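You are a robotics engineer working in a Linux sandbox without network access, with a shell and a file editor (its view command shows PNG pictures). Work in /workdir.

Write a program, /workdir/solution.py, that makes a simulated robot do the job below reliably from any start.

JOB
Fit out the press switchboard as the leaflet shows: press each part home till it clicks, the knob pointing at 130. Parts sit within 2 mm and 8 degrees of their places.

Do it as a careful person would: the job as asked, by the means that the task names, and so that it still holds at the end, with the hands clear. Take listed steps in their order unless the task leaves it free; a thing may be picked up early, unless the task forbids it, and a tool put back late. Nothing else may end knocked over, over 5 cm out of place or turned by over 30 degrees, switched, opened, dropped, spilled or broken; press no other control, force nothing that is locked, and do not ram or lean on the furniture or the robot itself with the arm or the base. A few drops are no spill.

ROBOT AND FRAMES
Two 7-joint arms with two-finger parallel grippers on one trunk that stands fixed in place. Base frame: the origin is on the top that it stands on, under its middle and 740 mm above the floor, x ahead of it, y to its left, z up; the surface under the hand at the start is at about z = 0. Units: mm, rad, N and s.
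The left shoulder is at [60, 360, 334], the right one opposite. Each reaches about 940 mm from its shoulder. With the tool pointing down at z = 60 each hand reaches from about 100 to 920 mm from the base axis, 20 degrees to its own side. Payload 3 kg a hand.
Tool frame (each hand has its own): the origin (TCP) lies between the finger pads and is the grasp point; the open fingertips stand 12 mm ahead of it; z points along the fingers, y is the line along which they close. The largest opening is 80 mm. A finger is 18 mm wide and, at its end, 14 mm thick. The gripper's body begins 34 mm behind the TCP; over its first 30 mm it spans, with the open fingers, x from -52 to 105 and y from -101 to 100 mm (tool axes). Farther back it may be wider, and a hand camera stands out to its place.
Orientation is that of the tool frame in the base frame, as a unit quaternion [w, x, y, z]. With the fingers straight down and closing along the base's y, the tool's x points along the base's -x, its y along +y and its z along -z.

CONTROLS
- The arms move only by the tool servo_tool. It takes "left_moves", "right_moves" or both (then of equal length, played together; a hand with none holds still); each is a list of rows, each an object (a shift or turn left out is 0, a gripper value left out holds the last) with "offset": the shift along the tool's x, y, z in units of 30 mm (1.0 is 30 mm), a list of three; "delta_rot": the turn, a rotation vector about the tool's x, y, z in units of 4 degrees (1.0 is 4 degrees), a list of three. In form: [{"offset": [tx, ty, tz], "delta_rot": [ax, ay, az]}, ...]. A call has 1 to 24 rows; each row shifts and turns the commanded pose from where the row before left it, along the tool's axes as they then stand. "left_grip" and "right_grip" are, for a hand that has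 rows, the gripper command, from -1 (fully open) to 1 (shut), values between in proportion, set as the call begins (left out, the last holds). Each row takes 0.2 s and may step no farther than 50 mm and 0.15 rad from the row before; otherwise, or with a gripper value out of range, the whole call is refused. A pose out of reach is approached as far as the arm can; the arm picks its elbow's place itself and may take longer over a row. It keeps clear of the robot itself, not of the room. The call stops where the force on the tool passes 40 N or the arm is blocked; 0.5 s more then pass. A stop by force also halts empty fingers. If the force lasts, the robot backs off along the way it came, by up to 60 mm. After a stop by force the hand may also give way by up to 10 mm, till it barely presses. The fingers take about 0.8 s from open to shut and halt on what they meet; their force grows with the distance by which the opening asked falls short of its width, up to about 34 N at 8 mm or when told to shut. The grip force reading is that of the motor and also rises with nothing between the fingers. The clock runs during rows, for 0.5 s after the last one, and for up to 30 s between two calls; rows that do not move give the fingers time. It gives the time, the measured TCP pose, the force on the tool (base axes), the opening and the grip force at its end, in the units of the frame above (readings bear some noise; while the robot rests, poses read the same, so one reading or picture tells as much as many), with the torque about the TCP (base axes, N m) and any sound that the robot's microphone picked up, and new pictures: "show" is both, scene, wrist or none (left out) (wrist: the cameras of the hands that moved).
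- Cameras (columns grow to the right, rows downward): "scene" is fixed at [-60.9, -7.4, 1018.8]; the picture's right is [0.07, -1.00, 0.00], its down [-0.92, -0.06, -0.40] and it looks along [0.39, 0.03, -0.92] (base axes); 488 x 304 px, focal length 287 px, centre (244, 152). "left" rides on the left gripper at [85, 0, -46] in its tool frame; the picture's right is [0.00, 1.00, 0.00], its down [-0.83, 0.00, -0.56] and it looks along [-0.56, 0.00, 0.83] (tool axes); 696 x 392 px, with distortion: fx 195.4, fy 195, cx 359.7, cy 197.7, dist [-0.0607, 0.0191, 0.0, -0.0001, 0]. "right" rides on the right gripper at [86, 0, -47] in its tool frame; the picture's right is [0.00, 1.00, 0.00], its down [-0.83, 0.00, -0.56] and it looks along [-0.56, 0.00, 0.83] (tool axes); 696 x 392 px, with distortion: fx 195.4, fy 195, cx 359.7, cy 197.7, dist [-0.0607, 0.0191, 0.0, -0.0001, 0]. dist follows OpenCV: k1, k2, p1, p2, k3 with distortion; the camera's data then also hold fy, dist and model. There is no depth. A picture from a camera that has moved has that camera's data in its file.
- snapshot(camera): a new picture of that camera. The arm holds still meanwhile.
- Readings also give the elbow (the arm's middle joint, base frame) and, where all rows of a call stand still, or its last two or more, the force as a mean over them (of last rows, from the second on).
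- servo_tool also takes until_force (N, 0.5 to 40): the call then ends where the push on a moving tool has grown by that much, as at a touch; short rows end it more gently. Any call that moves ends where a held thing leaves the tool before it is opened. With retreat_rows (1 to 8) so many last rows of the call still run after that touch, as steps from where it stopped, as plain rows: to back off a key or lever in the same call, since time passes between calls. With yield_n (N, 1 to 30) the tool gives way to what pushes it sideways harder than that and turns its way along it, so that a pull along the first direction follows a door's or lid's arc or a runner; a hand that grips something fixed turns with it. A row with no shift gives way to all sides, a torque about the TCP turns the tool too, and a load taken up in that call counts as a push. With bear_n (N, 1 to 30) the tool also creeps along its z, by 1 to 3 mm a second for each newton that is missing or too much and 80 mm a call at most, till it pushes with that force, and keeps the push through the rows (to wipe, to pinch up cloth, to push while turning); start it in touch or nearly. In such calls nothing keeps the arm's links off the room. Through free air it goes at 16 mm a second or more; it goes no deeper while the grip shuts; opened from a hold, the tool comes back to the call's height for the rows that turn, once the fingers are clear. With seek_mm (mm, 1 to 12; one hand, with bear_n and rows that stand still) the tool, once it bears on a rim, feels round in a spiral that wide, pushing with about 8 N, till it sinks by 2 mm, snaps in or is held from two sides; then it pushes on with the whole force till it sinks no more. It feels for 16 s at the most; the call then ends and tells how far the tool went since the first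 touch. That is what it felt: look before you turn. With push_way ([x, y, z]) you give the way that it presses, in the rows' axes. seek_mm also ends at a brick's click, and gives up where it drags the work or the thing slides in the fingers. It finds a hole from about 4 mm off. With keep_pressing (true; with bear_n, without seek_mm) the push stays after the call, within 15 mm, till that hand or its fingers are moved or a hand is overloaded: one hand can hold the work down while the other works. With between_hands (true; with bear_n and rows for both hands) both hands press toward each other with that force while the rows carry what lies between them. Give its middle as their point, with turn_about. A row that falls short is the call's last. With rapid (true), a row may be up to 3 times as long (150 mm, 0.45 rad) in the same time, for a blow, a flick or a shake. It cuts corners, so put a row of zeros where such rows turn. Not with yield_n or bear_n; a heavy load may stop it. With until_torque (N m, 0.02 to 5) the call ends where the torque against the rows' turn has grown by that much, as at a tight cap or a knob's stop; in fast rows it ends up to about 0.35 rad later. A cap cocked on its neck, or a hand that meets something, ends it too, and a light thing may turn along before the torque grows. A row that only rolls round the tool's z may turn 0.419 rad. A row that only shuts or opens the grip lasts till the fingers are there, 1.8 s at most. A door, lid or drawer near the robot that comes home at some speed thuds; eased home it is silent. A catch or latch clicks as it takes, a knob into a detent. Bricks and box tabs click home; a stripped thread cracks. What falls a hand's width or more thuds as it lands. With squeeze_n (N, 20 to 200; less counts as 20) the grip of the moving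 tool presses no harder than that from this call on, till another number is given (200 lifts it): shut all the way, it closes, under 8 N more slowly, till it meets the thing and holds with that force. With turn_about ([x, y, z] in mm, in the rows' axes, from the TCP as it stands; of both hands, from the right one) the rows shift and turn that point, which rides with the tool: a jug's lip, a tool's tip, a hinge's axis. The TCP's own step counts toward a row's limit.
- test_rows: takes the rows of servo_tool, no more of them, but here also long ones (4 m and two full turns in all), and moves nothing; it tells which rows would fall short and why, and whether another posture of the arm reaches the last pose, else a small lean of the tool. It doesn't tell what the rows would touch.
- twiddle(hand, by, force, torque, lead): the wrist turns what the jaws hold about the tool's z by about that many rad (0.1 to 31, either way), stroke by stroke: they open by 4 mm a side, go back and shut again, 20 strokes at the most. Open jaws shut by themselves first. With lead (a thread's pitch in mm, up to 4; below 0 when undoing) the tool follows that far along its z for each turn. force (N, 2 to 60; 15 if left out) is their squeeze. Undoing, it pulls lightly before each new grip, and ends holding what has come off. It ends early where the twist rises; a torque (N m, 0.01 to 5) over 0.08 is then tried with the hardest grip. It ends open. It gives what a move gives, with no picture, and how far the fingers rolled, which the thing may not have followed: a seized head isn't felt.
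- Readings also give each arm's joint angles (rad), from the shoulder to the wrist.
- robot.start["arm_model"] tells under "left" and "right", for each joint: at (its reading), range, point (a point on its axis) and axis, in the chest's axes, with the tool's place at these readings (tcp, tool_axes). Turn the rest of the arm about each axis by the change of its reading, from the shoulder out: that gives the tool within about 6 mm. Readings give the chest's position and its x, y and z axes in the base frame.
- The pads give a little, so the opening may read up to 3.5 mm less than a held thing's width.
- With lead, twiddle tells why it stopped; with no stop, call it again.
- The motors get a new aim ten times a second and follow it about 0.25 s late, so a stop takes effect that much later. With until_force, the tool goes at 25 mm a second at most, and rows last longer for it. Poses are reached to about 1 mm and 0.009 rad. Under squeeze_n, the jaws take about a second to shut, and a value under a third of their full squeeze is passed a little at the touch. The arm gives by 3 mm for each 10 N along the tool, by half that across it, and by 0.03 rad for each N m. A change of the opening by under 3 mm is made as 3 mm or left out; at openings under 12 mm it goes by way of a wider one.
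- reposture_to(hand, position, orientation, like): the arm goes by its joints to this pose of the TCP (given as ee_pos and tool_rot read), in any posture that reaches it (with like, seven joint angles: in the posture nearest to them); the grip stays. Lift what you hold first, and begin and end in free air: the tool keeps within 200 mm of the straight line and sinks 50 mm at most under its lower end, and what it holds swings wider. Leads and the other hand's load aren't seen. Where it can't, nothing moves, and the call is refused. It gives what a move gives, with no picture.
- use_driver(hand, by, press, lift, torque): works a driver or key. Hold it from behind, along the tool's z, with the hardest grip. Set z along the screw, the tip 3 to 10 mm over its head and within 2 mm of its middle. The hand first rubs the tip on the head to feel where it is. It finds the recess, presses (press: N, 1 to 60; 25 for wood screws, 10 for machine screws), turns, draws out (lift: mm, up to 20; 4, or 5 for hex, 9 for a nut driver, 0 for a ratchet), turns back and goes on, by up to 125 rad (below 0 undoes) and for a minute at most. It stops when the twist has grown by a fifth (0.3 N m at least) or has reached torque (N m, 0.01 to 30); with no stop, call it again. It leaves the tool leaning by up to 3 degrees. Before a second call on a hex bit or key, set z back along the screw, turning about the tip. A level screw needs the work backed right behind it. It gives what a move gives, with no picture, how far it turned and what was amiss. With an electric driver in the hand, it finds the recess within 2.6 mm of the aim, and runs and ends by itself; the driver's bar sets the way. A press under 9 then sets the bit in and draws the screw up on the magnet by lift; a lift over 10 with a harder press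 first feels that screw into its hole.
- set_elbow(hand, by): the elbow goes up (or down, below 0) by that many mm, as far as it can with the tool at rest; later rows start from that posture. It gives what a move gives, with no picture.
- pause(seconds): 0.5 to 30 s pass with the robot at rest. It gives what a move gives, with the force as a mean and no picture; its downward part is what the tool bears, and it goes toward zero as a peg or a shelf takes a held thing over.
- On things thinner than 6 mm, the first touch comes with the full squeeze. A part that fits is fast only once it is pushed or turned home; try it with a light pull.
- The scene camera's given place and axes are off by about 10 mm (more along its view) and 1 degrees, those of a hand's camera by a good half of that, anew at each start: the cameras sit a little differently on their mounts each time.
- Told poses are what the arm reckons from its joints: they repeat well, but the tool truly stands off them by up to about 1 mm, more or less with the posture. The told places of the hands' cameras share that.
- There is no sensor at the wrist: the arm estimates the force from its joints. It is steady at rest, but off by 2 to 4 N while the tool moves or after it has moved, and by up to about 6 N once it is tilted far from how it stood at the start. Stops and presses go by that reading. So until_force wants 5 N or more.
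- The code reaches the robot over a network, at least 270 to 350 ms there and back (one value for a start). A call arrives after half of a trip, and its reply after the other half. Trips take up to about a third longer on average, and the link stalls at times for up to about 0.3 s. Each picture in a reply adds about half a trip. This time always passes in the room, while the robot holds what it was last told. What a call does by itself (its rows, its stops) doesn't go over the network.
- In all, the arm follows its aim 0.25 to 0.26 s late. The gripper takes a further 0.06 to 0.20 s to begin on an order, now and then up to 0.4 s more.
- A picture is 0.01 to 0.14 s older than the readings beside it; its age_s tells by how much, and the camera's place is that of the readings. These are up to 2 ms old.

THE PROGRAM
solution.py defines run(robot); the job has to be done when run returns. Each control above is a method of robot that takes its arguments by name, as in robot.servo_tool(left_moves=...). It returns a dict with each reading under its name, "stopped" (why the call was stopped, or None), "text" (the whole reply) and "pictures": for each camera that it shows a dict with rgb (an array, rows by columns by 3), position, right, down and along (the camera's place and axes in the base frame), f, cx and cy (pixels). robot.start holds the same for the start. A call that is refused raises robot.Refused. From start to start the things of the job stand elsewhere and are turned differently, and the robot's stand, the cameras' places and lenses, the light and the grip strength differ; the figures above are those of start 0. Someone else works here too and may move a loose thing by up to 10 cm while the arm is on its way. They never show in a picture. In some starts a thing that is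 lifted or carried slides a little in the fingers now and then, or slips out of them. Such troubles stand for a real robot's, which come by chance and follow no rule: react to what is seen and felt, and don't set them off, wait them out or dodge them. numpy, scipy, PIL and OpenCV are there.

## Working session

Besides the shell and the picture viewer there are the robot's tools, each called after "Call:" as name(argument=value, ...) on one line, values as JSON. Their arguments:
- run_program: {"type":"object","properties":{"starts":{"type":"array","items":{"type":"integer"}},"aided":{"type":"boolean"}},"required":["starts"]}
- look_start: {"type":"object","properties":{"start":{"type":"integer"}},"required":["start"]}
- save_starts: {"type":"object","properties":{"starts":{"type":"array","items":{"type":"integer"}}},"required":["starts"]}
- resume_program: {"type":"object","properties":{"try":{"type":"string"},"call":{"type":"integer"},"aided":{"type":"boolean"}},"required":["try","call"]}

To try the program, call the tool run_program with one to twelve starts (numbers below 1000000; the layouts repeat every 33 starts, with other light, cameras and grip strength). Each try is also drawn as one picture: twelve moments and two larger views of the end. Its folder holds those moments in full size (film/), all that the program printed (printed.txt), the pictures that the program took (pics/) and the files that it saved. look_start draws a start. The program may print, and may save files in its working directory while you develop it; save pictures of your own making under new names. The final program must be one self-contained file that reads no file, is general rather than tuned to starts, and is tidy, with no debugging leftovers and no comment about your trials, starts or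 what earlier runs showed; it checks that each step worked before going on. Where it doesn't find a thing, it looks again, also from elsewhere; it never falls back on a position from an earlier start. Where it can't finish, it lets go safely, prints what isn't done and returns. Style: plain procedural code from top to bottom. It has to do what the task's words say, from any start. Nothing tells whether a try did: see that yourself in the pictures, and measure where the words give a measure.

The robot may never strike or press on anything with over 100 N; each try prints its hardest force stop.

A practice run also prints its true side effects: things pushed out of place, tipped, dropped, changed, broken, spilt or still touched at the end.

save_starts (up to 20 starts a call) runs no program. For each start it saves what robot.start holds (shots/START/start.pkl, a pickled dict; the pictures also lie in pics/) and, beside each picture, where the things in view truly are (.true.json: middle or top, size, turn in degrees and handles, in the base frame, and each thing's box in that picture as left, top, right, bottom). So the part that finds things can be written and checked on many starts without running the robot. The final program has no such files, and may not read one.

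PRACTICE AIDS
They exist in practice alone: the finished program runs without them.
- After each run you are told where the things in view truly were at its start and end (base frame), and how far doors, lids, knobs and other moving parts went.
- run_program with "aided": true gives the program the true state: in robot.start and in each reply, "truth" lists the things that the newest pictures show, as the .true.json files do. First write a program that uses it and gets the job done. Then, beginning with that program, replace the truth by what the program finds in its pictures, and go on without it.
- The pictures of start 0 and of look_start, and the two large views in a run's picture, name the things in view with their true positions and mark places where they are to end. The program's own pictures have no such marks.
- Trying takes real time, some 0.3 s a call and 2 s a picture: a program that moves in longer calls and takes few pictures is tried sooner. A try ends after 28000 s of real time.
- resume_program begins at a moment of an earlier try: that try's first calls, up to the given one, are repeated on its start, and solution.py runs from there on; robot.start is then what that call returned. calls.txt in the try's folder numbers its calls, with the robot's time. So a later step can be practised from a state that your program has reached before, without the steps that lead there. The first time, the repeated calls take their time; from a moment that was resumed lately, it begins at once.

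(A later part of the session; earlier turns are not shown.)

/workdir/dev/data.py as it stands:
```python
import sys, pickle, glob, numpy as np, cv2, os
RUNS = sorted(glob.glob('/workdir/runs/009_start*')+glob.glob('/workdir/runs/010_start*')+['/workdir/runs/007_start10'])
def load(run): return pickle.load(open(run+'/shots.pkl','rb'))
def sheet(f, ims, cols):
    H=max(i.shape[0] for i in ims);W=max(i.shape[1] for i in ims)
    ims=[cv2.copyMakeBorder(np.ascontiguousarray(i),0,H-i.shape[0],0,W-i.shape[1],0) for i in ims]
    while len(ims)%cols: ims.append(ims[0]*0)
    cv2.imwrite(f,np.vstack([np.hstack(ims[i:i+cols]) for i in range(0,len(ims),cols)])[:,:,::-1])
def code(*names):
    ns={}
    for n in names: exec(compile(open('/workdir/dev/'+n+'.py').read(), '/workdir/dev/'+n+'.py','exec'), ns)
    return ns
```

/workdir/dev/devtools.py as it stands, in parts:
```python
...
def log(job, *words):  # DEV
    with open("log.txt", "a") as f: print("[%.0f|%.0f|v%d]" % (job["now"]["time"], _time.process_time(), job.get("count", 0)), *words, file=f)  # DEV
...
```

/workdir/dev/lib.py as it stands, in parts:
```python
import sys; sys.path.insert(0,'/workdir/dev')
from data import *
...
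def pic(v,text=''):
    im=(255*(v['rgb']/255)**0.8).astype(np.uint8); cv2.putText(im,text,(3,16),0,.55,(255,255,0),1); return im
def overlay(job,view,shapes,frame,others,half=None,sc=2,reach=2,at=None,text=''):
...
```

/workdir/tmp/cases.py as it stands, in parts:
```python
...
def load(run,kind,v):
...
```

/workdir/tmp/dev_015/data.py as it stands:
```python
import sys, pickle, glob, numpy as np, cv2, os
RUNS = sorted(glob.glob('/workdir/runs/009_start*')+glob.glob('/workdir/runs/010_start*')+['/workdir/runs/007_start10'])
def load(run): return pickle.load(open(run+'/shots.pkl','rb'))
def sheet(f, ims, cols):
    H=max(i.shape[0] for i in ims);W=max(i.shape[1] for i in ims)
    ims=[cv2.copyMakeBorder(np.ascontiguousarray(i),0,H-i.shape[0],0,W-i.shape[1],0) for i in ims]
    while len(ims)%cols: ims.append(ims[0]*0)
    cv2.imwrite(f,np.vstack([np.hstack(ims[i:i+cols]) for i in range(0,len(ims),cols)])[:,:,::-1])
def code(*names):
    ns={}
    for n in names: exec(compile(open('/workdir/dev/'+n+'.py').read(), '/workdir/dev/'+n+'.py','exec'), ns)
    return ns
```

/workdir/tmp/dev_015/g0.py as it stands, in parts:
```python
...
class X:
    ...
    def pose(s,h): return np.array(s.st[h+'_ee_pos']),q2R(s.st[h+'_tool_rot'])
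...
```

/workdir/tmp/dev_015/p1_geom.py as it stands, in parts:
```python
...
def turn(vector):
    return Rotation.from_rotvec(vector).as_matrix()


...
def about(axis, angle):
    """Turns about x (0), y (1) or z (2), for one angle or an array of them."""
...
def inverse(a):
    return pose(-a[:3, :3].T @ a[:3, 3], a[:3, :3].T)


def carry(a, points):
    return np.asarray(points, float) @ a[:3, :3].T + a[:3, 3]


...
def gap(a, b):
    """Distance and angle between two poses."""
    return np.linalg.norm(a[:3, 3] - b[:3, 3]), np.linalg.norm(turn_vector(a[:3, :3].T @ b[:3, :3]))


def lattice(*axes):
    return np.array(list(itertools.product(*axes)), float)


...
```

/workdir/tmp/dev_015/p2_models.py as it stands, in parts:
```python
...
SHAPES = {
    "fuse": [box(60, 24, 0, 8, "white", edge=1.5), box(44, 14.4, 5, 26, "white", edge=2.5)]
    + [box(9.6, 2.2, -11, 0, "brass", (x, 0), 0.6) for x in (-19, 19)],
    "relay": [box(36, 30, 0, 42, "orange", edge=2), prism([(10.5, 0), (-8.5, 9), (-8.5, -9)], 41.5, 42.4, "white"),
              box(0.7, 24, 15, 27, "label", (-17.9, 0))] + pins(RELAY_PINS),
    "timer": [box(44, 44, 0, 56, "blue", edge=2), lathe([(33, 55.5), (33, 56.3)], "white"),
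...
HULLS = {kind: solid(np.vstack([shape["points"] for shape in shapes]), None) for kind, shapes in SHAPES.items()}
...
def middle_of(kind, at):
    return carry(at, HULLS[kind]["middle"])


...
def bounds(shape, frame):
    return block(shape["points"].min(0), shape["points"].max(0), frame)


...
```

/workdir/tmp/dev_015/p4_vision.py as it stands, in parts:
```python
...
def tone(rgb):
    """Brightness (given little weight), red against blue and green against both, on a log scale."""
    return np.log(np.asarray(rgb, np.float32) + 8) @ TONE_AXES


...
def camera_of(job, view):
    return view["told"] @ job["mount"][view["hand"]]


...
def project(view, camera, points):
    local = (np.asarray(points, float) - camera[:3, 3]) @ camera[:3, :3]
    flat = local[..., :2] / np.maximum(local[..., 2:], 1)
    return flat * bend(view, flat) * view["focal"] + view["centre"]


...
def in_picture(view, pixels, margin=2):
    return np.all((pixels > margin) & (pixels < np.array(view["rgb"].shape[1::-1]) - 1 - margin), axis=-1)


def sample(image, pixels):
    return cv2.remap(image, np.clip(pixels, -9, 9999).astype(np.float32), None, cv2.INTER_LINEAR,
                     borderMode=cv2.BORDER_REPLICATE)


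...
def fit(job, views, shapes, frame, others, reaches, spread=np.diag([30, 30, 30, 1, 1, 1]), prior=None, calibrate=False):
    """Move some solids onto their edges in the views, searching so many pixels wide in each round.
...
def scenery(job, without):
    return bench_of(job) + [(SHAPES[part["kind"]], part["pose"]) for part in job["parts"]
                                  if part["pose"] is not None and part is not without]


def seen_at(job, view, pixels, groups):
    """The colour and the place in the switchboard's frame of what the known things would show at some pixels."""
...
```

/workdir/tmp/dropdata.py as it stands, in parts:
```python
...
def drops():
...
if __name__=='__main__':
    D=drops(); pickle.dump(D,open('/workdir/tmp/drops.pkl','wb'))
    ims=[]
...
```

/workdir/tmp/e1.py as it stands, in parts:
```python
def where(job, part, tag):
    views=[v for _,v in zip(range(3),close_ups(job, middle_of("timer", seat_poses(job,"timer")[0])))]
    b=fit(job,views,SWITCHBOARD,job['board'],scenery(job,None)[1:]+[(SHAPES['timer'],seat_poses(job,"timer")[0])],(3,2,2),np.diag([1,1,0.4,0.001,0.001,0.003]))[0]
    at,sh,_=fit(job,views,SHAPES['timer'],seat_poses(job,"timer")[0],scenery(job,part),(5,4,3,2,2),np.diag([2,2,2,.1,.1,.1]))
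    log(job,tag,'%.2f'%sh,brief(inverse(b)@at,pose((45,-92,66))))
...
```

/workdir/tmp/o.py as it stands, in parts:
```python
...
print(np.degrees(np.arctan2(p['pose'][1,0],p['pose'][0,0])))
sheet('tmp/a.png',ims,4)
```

```bash
cd /workdir; cat > tmp/d1.py <<'E'
import sys; sys.path.insert(0,'/workdir/dev')
from lib import *
D=pickle.load(open('tmp/drops.pkl','rb'))
rows=[]
for k,d in enumerate(D):
    print(k,d['run'],d['kind'],carry(inverse(d['job']['board']),d['true']),len(d['far']),len(d['near']))
ims=[]
for k,d in enumerate(D):
    if d['kind']!='fuse': continue
    v=d['far'][2 if len(d['far'])>2 else 0]; v['rgb']=v['rgb'].astype(np.float32); job=d['job']
    c=project(v,camera_of(job,v),carry(job['board'],[0,0,55]))
    im=cv2.getRectSubPix(pic(v),(300,220),(float(c[0]),float(c[1]))); im=cv2.resize(im,None,fx=1.5,fy=1.5,interpolation=cv2.INTER_CUBIC)
    q=(project(v,camera_of(job,v),d['true'])-c+[150,110])*1.5
    cv2.circle(im,(int(q[0]),int(q[1])),45,(255,0,0),1); cv2.putText(im,str(k),(3,16),0,.55,(255,255,0),1)
    ims.append(im)
while len(ims)%4: ims.append(ims[0]*0)
cv2.imwrite('tmp/a.png',np.vstack([np.hstack(ims[i:i+4]) for i in range(0,len(ims),4)])[...,::-1])
E
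export OMP_NUM_THREADS=1 OPENBLAS_NUM_THREADS=1; python tmp/d1.py
```

```text
0 start12 fuse [-53.24  38.18  69.99] 3 4
1 start12 knob [ 54.63 -89.91  76.37] 3 4
2 start13 fuse [ 41.28 -40.64  63.16] 3 4
3 start13 knob [-20.67  49.4   67.06] 3 4
4 start14 fuse [  61.04 -225.13   23.48] 3 4
5 start14 knob [  -2.01 -106.05   61.15] 3 4
6 start18 fuse [-33.82  91.18  64.05] 3 4
7 start18 knob [36.85 -0.07 74.2 ] 3 4
8 start2 fuse [-37.04  89.98  65.31] 3 4
9 start2 knob [43.93 28.93 61.42] 3 4
10 start20 fuse [  47.91 -190.66   23.17] 3 4
11 start20 knob [45.24 91.39 71.91] 3 4
12 start25 fuse [-20.53  89.59  66.89] 3 4
13 start25 knob [ 41.32 -90.47  74.76] 3 4
14 start27 fuse [-28.1   60.41  72.86] 3 4
15 start27 knob [38.9  26.41 66.84] 3 4
16 start28 fuse [ 34.59 -39.25  69.15] 3 4
17 start28 knob [   2.6  -109.25   66.01] 3 4
18 start30 fuse [ 27.76 -43.81  63.31] 3 4
19 start30 knob [ -99.3  -162.77   27.38] 3 4
20 start8 fuse [ -6.69 -15.6   80.07] 3 4
21 start8 knob [17.15 90.44 75.02] 3 4
22 start9 fuse [ 18.55 -41.46  65.37] 3 4
23 start9 knob [-204.3    15.      9.22] 3 4
```

View /workdir/tmp/a.png

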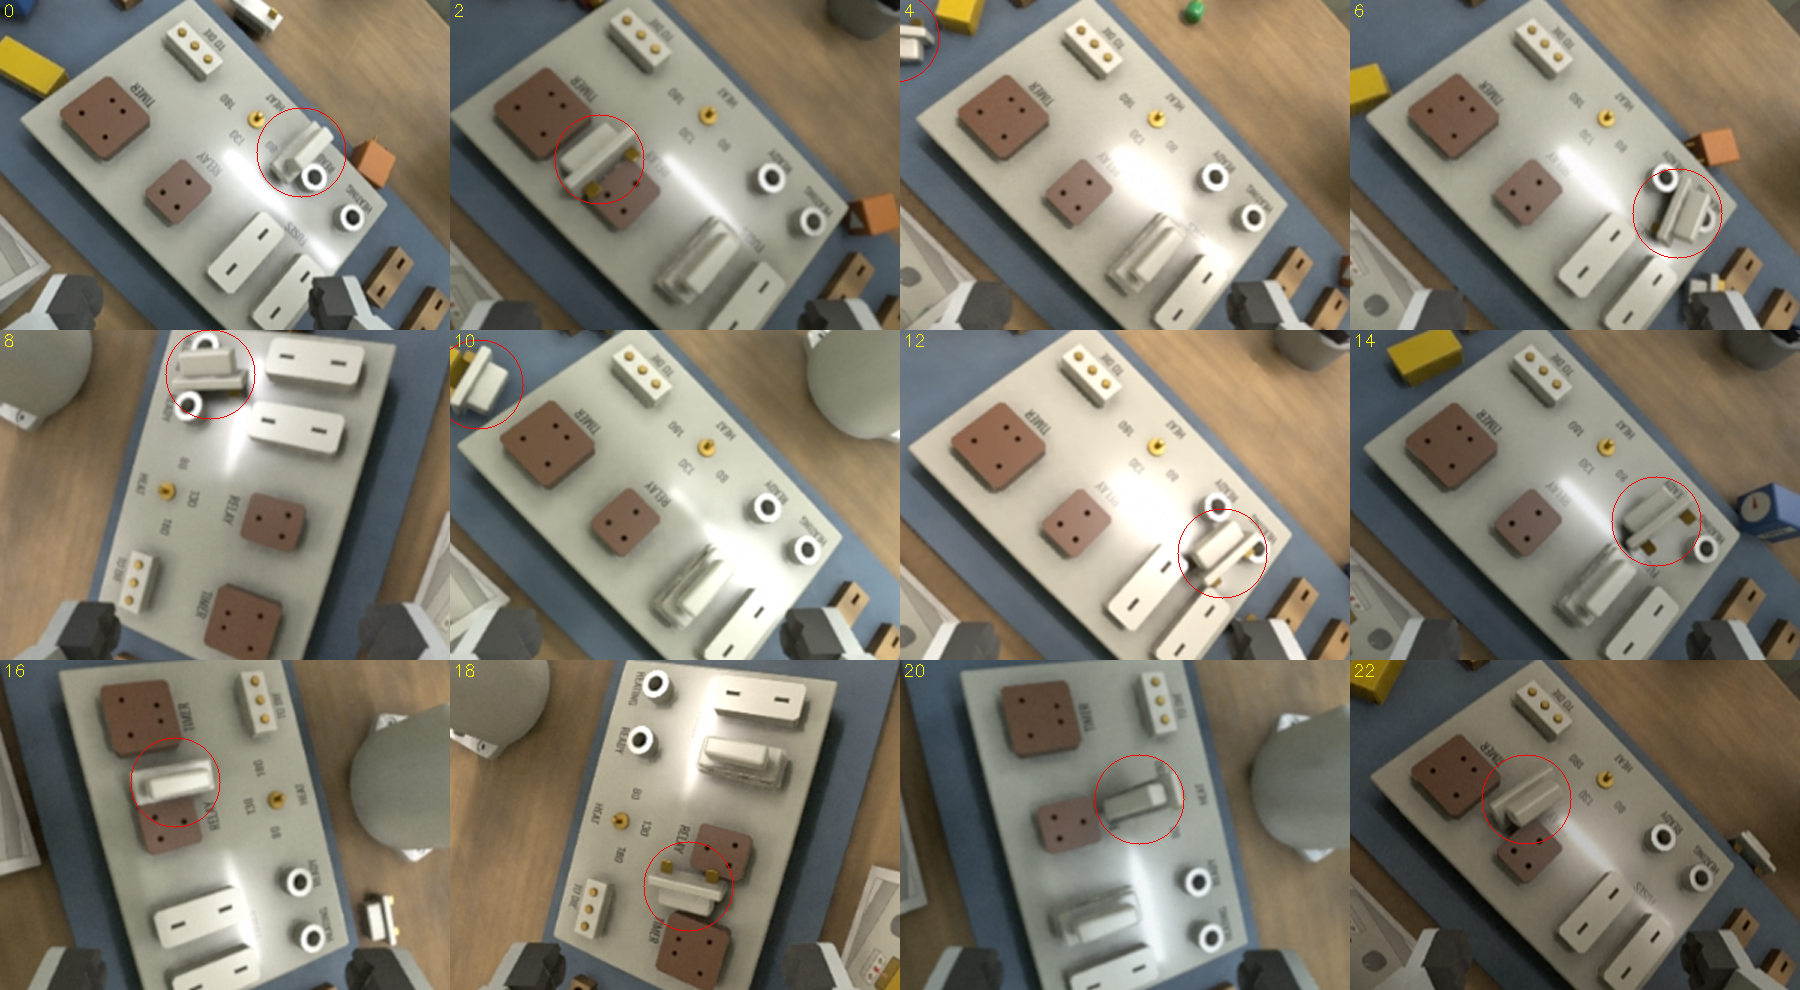

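```bash
cd /workdir; cat > tmp/d2.py <<'E'
import sys; sys.path.insert(0,'/workdir/dev')
from lib import *
D=pickle.load(open('tmp/drops.pkl','rb'))
for d in D:
    for v in d['far']+d['near']: v['rgb']=v['rgb'].astype(np.float32)
    for p in d['job']['parts']: p.setdefault('misses',0)

def strange_lines(job, view, part):
    """How clearly each pixel lies on a straight edge that no known thing explains, for each of 12 directions."""
    rows, columns = view["rgb"].shape[:2]
    pixels = lattice(np.arange(0, rows, 2), np.arange(0, columns, 2))[:, ::-1] + 0.5
    colours, places = seen_at(job, view, pixels, scenery(job, part))
    level = (places[:, 2] + 1000 * np.isin(colours, ("hand", "label", "hole", "brass")) * np.arange(len(pixels))).reshape(rows // 2, -1)
    plain = cv2.morphologyEx(level, cv2.MORPH_GRADIENT, np.ones((3, 3))) < 0.3
    plain = cv2.resize(plain.astype(np.float32), (columns, rows))
    bright = cv2.morphologyEx(tone(cv2.GaussianBlur(view["rgb"], (0, 0), 0.7))[..., 0], cv2.MORPH_CLOSE, np.ones((3, 3)))
    dx, dy = (cv2.Sobel(bright, -1, *way) / 8 for way in ((1, 0), (0, 1)))
    maps = []
    for angle in np.arange(12) * np.pi / 12:
        along = np.array([np.cos(angle), np.sin(angle)])
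        kernel = np.exp(-((lattice(np.arange(-7, 8), np.arange(-7, 8))[:, ::-1] @ np.array([along / 6, along[::-1] * [1, -1] / 0.8]).T) ** 2).sum(1)).reshape(15, 15)
        across = np.abs(cv2.filter2D((dy * along[0] - dx * along[1]) * plain, -1, kernel / kernel.sum()))
        lengthwise = cv2.filter2D(np.abs(dx * along[0] + dy * along[1]), -1, kernel / kernel.sum())
        maps.append(np.maximum(across - 1.5 * lengthwise, 0))
    maps = np.array(maps)
    return maps ** 2 / (maps ** 2 + 0.012 ** 2)
if __name__=='__main__':
    ims=[]
    for k in (0,2,6,12,20,22):
        d=D[k]; job=d['job']; part=d['part']
        for v in (d['far'][2],d['near'][0]):
            t=time.time(); m=strange_lines(job,v,part).max(0); t=time.time()-t
            c=project(v,camera_of(job,v),d['true'])
            a=cv2.getRectSubPix(pic(v),(280,220),(float(c[0]),float(c[1]))); b=cv2.getRectSubPix((m*255).astype(np.uint8),(280,220),(float(c[0]),float(c[1])))
            ims+=[a,np.dstack([b]*3)]
    print(t,[ (p['kind'],p['pose'] is None) for p in job['parts']][:2], part is job['parts'][0],part is job['parts'][1])
    cv2.imwrite('tmp/a.png',np.vstack([np.hstack(ims[i:i+6]) for i in range(0,len(ims),6)])[...,::-1])
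E
export OMP_NUM_THREADS=1 OPENBLAS_NUM_THREADS=1; python tmp/d2.py
```

```text
0.2733898162841797 [('fuse', True), ('fuse', False)] True False
```

View /workdir/tmp/a.png

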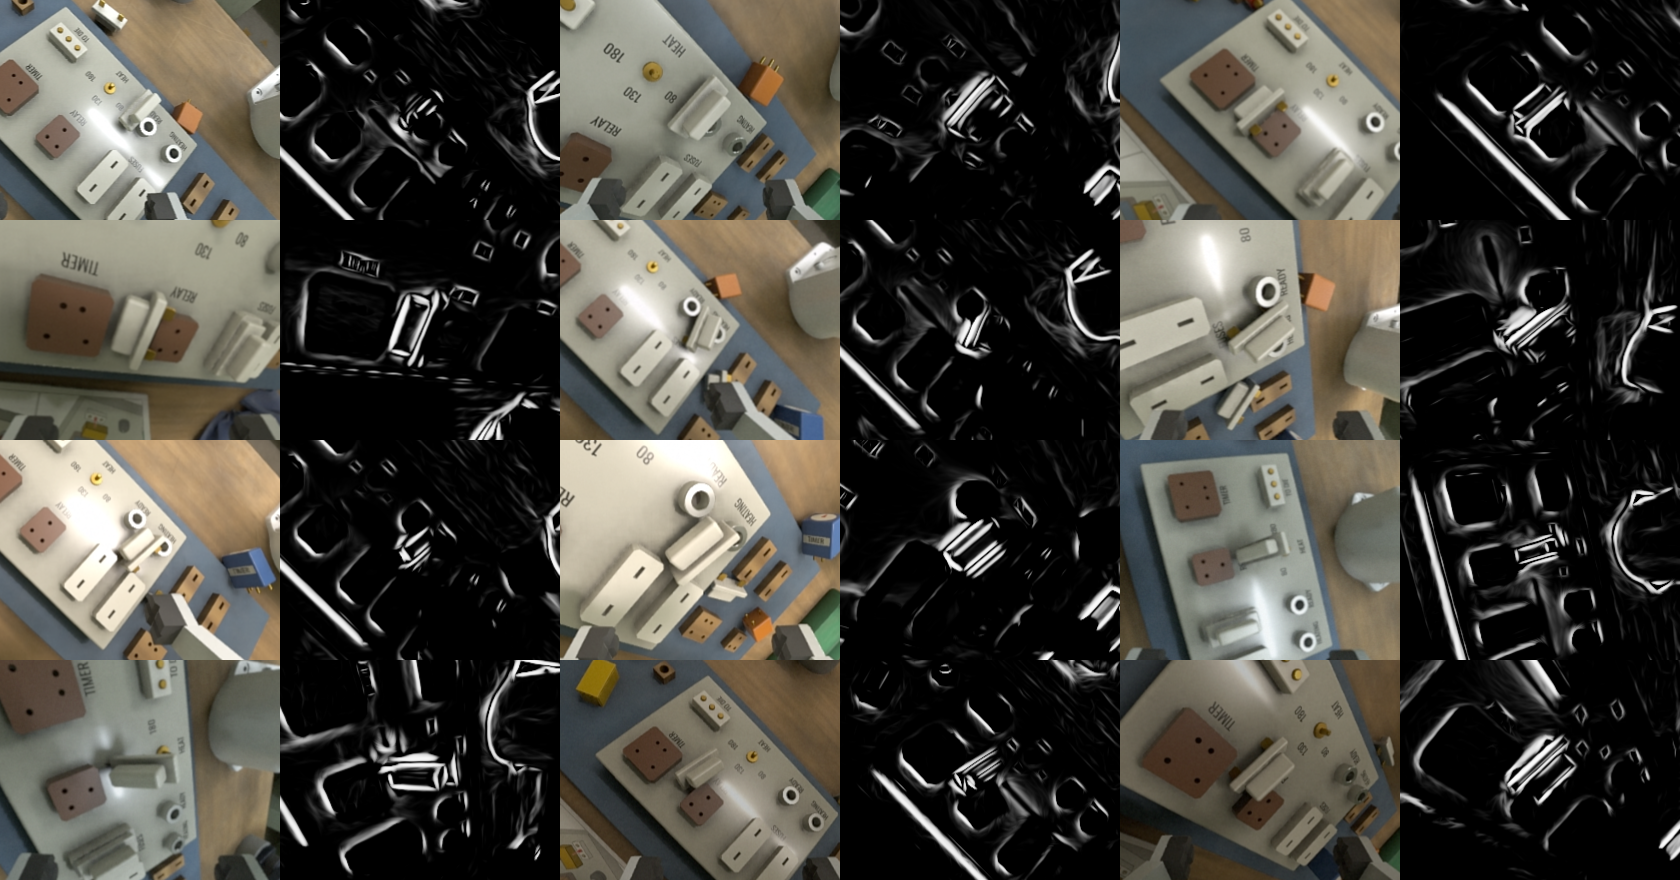

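```bash
cd /workdir; cat > tmp/d3.py <<'E'
import sys; sys.path.insert(0,'/workdir/dev')
from lib import *
D=pickle.load(open('tmp/drops.pkl','rb'))
for d in D:
    for v in d['far']+d['near']: v['rgb']=v['rgb'].astype(np.float32)
    for p in d['job']['parts']: p.setdefault('misses',0)

def strange_lines(job, view, part):
    """How clearly each pixel lies on a sharp, straight edge that no known thing explains, for each of 12 directions."""
    rows, columns = view["rgb"].shape[:2]
    colours, places = seen_at(job, view, lattice(np.arange(0.5, rows, 2), np.arange(0.5, columns, 2))[:, ::-1], scenery(job, part))
    level = np.where(np.isin(colours, ("panel", "white", "brown", "mat", "wood")), places[:, 2], np.arange(len(places)))
    plain = cv2.morphologyEx(level.reshape(rows // 2, -1), cv2.MORPH_GRADIENT, np.ones((2, 2))) < 0.3
    plain = cv2.resize(plain.astype(np.float32), (columns, rows))
    plain = cv2.erode(np.roll(plain,(-1,-1),(0,1)),np.ones((2,2)))
    bright = cv2.morphologyEx(tone(cv2.GaussianBlur(view["rgb"], (0, 0), 0.7))[..., 0], cv2.MORPH_CLOSE, np.ones((3, 3)))
    slopes = np.dstack(np.gradient(bright))
    soft = cv2.GaussianBlur(slopes, (0, 0), 2.5)
    maps = []
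    for along, across in about(2, np.arange(12) * np.pi / 12).transpose(0, 2, 1)[:, :2, 1::-1].astype(np.float32):
        kernel = np.exp(-((lattice(*[np.arange(-7, 8)] * 2) @ np.array([along / 6, across / 0.8]).T) ** 2).sum(1)).reshape(15, 15)
        line, blur, cross = (np.abs(cv2.filter2D(v, -1, kernel / kernel.sum())) for v in (slopes @ across * plain, soft @ across, np.abs(slopes @ along)))
        maps.append(np.maximum(line - blur - 1.0 * cross, 0) ** 2)
    maps=np.array(maps)
    return maps / (maps + 0.005 ** 2)

def line_sightings(job, views, part):
    places = carry(job["board"], lattice(np.arange(-92, 93, 4), np.arange(-136, 137, 4), [72]))
    votes = []
    for view in views:
        camera = camera_of(job, view)
        pixels = project(view, camera, places)
        density = cv2.GaussianBlur(strange_lines(job, view, part).max(0), (0, 0), 10)
        votes.append(np.where(in_picture(view, pixels, 10), sample(density, pixels[None])[0], np.nan))
    score = np.exp(np.nanmean(np.log(np.array(votes) + 0.01), 0))
    out=[]
    for _ in range(3):
        k=score.argmax(); out.append((score[k],places[k])); score[np.linalg.norm(places-places[k],axis=1)<35]=0
    return out
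if __name__=='__main__':
    ims=[]
    for k,d in enumerate(D):
        if d['kind']!='fuse': continue
        job=d['job']; part=d['part']
        print(k,[(round(float(s),3),round(np.linalg.norm((p-d['true'])[:2]))) for s,p in line_sightings(job,d['far'],part)])
    for k in (0,2,6,12,20,22):
        d=D[k]; job=d['job']; part=d['part']
        for v in (d['far'][2],d['near'][0]):
            t=time.time(); m=strange_lines(job,v,part).max(0); t=time.time()-t
            c=project(v,camera_of(job,v),d['true'])
            a=cv2.getRectSubPix(pic(v),(280,220),(float(c[0]),float(c[1]))); b=cv2.getRectSubPix((m*255).astype(np.uint8),(280,220),(float(c[0]),float(c[1])))
            ims+=[a,np.dstack([b]*3)]
    cv2.imwrite('tmp/a.png',np.vstack([np.hstack(ims[i:i+6]) for i in range(0,len(ims),6)])[...,::-1])
E
export OMP_NUM_THREADS=1 OPENBLAS_NUM_THREADS=1; python tmp/d3.py
```

```text
0 [(0.198, 7), (0.12, 33), (0.115, 36)]
2 [(0.203, 3), (0.125, 33), (0.113, 125)]
4 [(0.113, 197), (0.106, 355), (0.084, 315)]
6 [(0.277, 9), (0.171, 32), (0.105, 180)]
8 [(0.297, 11), (0.171, 29), (0.11, 177)]
10 [(0.112, 163), (0.103, 318), (0.09, 278)]
12 [(0.291, 2), (0.111, 182), (0.108, 53)]
14 [(0.194, 13), (0.119, 152), (0.105, 62)]
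16 [(0.19, 15), (0.171, 22), (0.11, 116)]
18 [(0.222, 4), (0.135, 32), (0.111, 178)]
20 [(0.249, 5), (0.1, 95), (0.098, 136)]
22 [(0.261, 15), (0.148, 22), (0.109, 105)]
```

View /workdir/tmp/a.png

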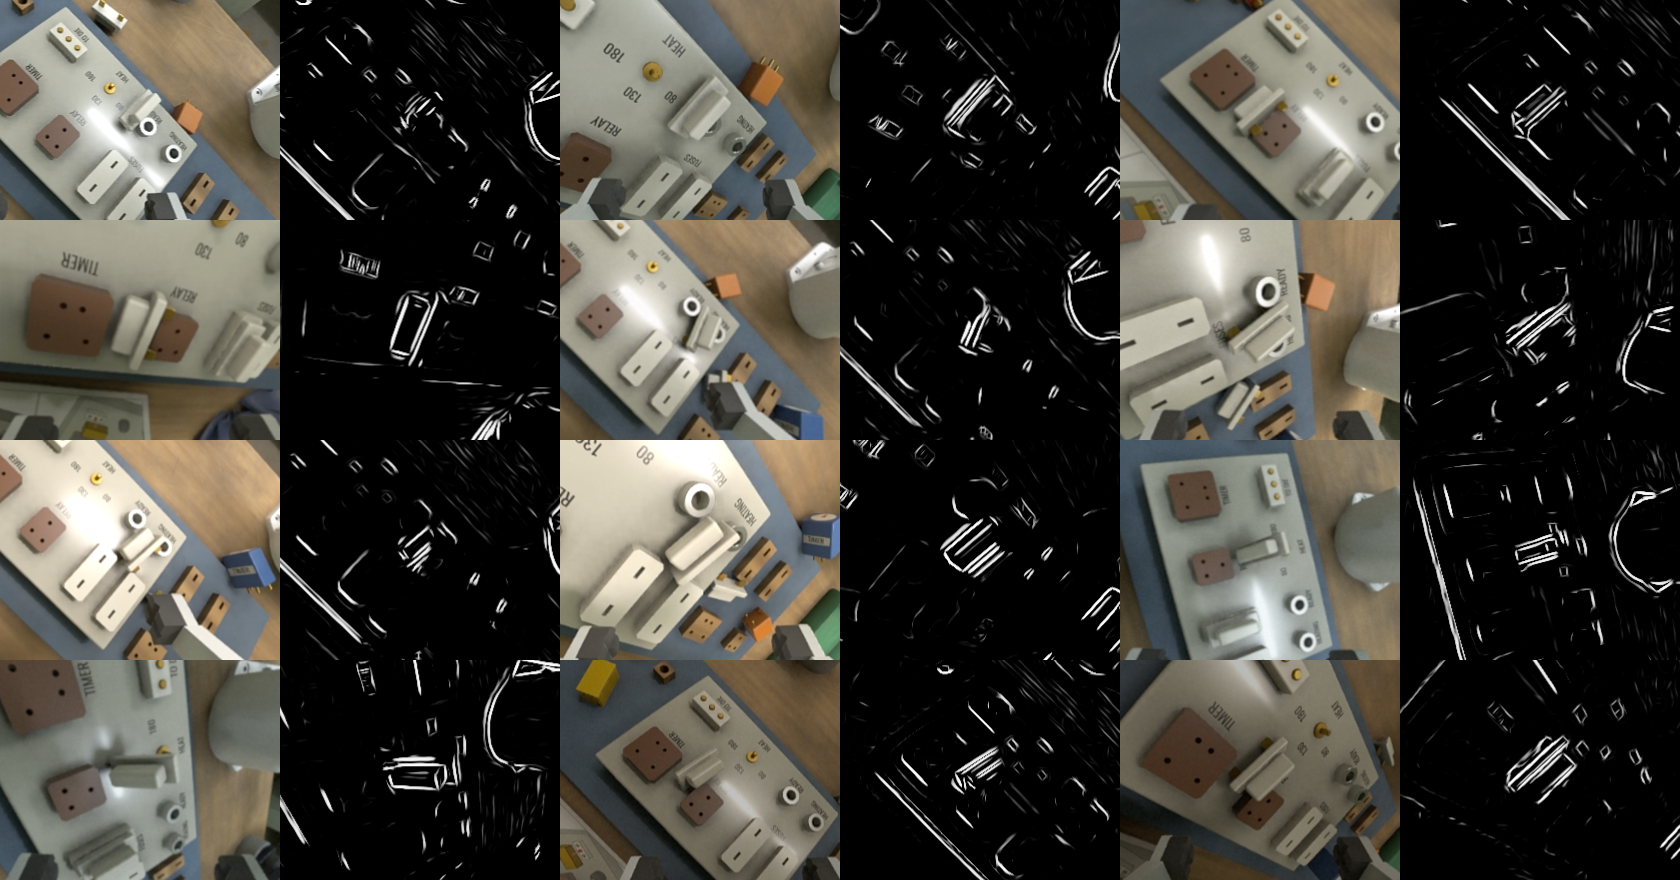

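```bash
cd /workdir; cat > tmp/d4.py <<'E'
import sys; sys.path.insert(0,'/workdir/tmp')
from d3 import *
def box_edges(shape):
    """The ends of a box's twelve edges and the normals of the two faces that meet at each."""
    frame, half = bounds(shape, None)
    sides = [np.roll(np.diag([1, a, b]), (axis, axis), (0, 1))[np.roll(np.arange(3), -axis)] for axis in range(3) for a, b in lattice((-1, 1), (-1, 1))]
    return [[*(frame[:3, 3] + (half - 0.5) * (end * along + one + two) for end in (-1, 1)), one, two] for along, one, two in sides]

def line_scores(cameras, edges, frames):
    """For each of some poses, the length of a part's edges that lies on lines of the views, and that of all in sight."""
    found, whole = np.zeros((2, len(frames)))
    for view, camera, lines in cameras:
        eyes = np.einsum("ni,nij->nj", camera[:3, 3] - frames[:, :3, 3], frames[:, :3, :3])
        facing = np.maximum(*(eyes @ edges[:, k].T - (edges[:, 0] * edges[:, k]).sum(1) for k in (2, 3))) > 0
        a, b = (project(view, camera, edges[:, k] @ frames[:, :3, :3].transpose(0, 2, 1) + frames[:, None, :3, 3]) for k in (0, 1))
        way = np.round(np.arctan2((b - a)[..., 1], (b - a)[..., 0]) * 12 / np.pi).astype(int) % 12
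        length = np.linalg.norm(b - a, axis=2) * facing
        for share in np.arange(0.1, 1, 0.2):
            columns, rows = np.clip(a + share * (b - a) + 0.5, 0, np.array(lines.shape[:0:-1]) - 1).astype(int).transpose(2, 0, 1)
            found += (lines[way, rows, columns] * length).sum(1) / 5
        whole += length.sum(1)
    return found, whole

def blurred(cameras,blur):
    return [(view,camera,np.array([cv2.GaussianBlur(layer,(0,0),blur) for layer in lines])) for view,camera,lines in cameras]

def line_pose(job, views, part, place):
    kind=part["kind"]; rng=np.random.default_rng(0)
    edges=np.array([e for shape in SHAPES[kind] for e in box_edges(shape)]); middle=HULLS[kind]["middle"]
    edges[:,:2]-=middle
    cameras=[(view,camera_of(job,view),strange_lines(job,view,part)) for view in views]
    axes=about(2,np.arange(400)*np.pi*(3-5**.5))@about(1,np.arcsin(np.linspace(0,1,400)))
    frames=np.array([pose(place,rot) for rot in axes])
    rod=np.array([[(-20,0,0),(20,0,0),(0,1,0),(0,-1,0)]],float)
    found,whole=line_scores(blurred(cameras,12),rod,frames); merit=found/whole**0.5
    starts=[]
    for _ in range(2):
        best=axes[merit.argmax()]; merit[np.abs(axes[:,:,0]@best[:,0])>0.85]=0
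        starts+=[pose(place,best@about(0,roll)) for roll in np.arange(12)*np.pi/6]
    frames=np.array(starts)
    for blur,count,wide,keep in ((3,600,1,24),(2,200,.35,12),(1.5,200,.2,8),(1,200,.1,5),(.7,200,.05,5),(.7,200,.03,5)):
        tries=np.repeat(frames,count,0); 
        change=rng.normal(size=(len(tries),6))*wide*[9,9,7,.2,.1,.1]; change[::count]=0
        tries[:,:3,3]+=change[:,:3]; tries[:,:3,:3]=tries[:,:3,:3]@turn(change[:,3:])
        found,whole=line_scores(blurred(cameras,blur),edges[:24] if blur>1.6 else edges,tries)
        merit=(found/whole**.5).reshape(-1,count); best=merit.argmax(1)+count*np.arange(len(merit)); best=best[np.argsort(-merit.max(1))][:keep]
        frames=tries[best]
    return [(f@pose(-middle),found[b]/whole[b]) for f,b in zip(frames,best)]
if __name__=='__main__':
    ims=[]
    for k,d in enumerate(D):
        if d['kind']!='fuse' or k in (4,10): continue
        job=d['job']; part=d['part']; place=line_sightings(job,d['far'],part)[0][1]
        t=time.time(); R=line_pose(job,d['near'],part,place); t=time.time()-t
        print(k,'%.1fs'%t,[(round(float(s),2),round(np.linalg.norm(middle_of('fuse',f)-d['true']),1)) for f,s in R])
        f=fit(job,d['near'],SHAPES['fuse'],R[0][0],scenery(job,part),(3,2,2)); print('    fit',middle_of('fuse',f[0])-d['true'],np.round(f[1:],2),np.round(gap(f[0],R[0][0]),2),'line',middle_of('fuse',R[0][0])-d['true'])
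        for v in d['near'][:2]: ims.append(overlay(job,v,SHAPES['fuse'],R[0][0],scenery(job,part),half=58,sc=3,text=str(k)))
    cv2.imwrite('tmp/a.png',np.vstack([np.hstack(ims[i:i+5]) for i in range(0,len(ims),5)])[...,::-1])
E
export OMP_NUM_THREADS=1 OPENBLAS_NUM_THREADS=1; python tmp/d4.py
```

```text
0 2.7s [(0.33, np.float64(1.3)), (0.3, np.float64(0.8)), (0.25, np.float64(7.1)), (0.25, np.float64(6.7)), (0.24, np.float64(5.5))]
    fit [-0.76 -0.03 -0.55] [  0.56 198.62] [0.5  0.01] line [-1.04 -0.31 -0.76]
2 2.7s [(0.32, np.float64(1.4)), (0.23, np.float64(9.9)), (0.23, np.float64(10.1)), (0.22, np.float64(4.9)), (0.22, np.float64(9.6))]
    fit [-0.47  1.01  0.27] [  0.52 248.57] [0.54 0.01] line [-0.19  1.38  0.03]
6 2.5s [(0.27, np.float64(1.7)), (0.27, np.float64(1.6)), (0.23, np.float64(4.1)), (0.23, np.float64(4.7)), (0.23, np.float64(5.5))]
    fit [-0.28  0.89  0.92] [  0.55 219.72] [0.72 0.03] line [-0.48  0.82  1.45]
8 2.7s [(0.3, np.float64(1.2)), (0.27, np.float64(3.9)), (0.27, np.float64(5.0)), (0.25, np.float64(8.4)), (0.25, np.float64(7.6))]
    fit [ 0.31 -0.25  0.1 ] [  0.58 243.04] [1.26 0.04] line [ 0.04 -0.63  0.98]
12 2.6s [(0.27, np.float64(1.0)), (0.27, np.float64(0.4)), (0.24, np.float64(6.6)), (0.24, np.float64(5.7)), (0.2, np.float64(12.8))]
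    fit [-0.12 -0.13  0.57] [  0.55 256.47] [1.51 0.04] line [ 0.37 -0.68 -0.63]
14 2.6s [(0.2, np.float64(1.6)), (0.2, np.float64(0.4)), (0.18, np.float64(3.2)), (0.16, np.float64(14.8)), (0.16, np.float64(7.1))]
    fit [0.09 0.14 0.64] [  0.55 260.1 ] [1.37 0.07] line [0.39 0.47 1.51]
16 2.7s [(0.32, np.float64(1.1)), (0.27, np.float64(2.7)), (0.24, np.float64(4.3)), (0.23, np.float64(15.0)), (0.23, np.float64(4.3))]
    fit [ 0.4  -0.06  0.15] [  0.55 208.33] [0.93 0.01] line [ 0.61 -0.63  0.73]
18 2.7s [(0.31, np.float64(0.7)), (0.29, np.float64(1.2)), (0.25, np.float64(5.4)), (0.21, np.float64(8.8)), (0.2, np.float64(10.7))]
    fit [-0.37 -0.53 -0.24] [  0.54 242.8 ] [0.67 0.01] line [-0.73 -0.09  0.13]
20 2.6s [(0.25, np.float64(0.5)), (0.24, np.float64(1.5)), (0.19, np.float64(1.9)), (0.18, np.float64(5.2)), (0.18, np.float64(5.8))]
    fit [-0.38  0.57  0.9 ] [ 0.38 71.86] [1.57 0.03] line [ 0.22 -0.44  0.07]
22 2.7s [(0.38, np.float64(1.8)), (0.33, np.float64(5.5)), (0.3, np.float64(9.6)), (0.28, np.float64(13.1)), (0.27, np.float64(8.0))]
    fit [-1.55  0.9   0.18] [  0.54 221.2 ] [1.47 0.07] line [-1.22  0.45  1.29]
```

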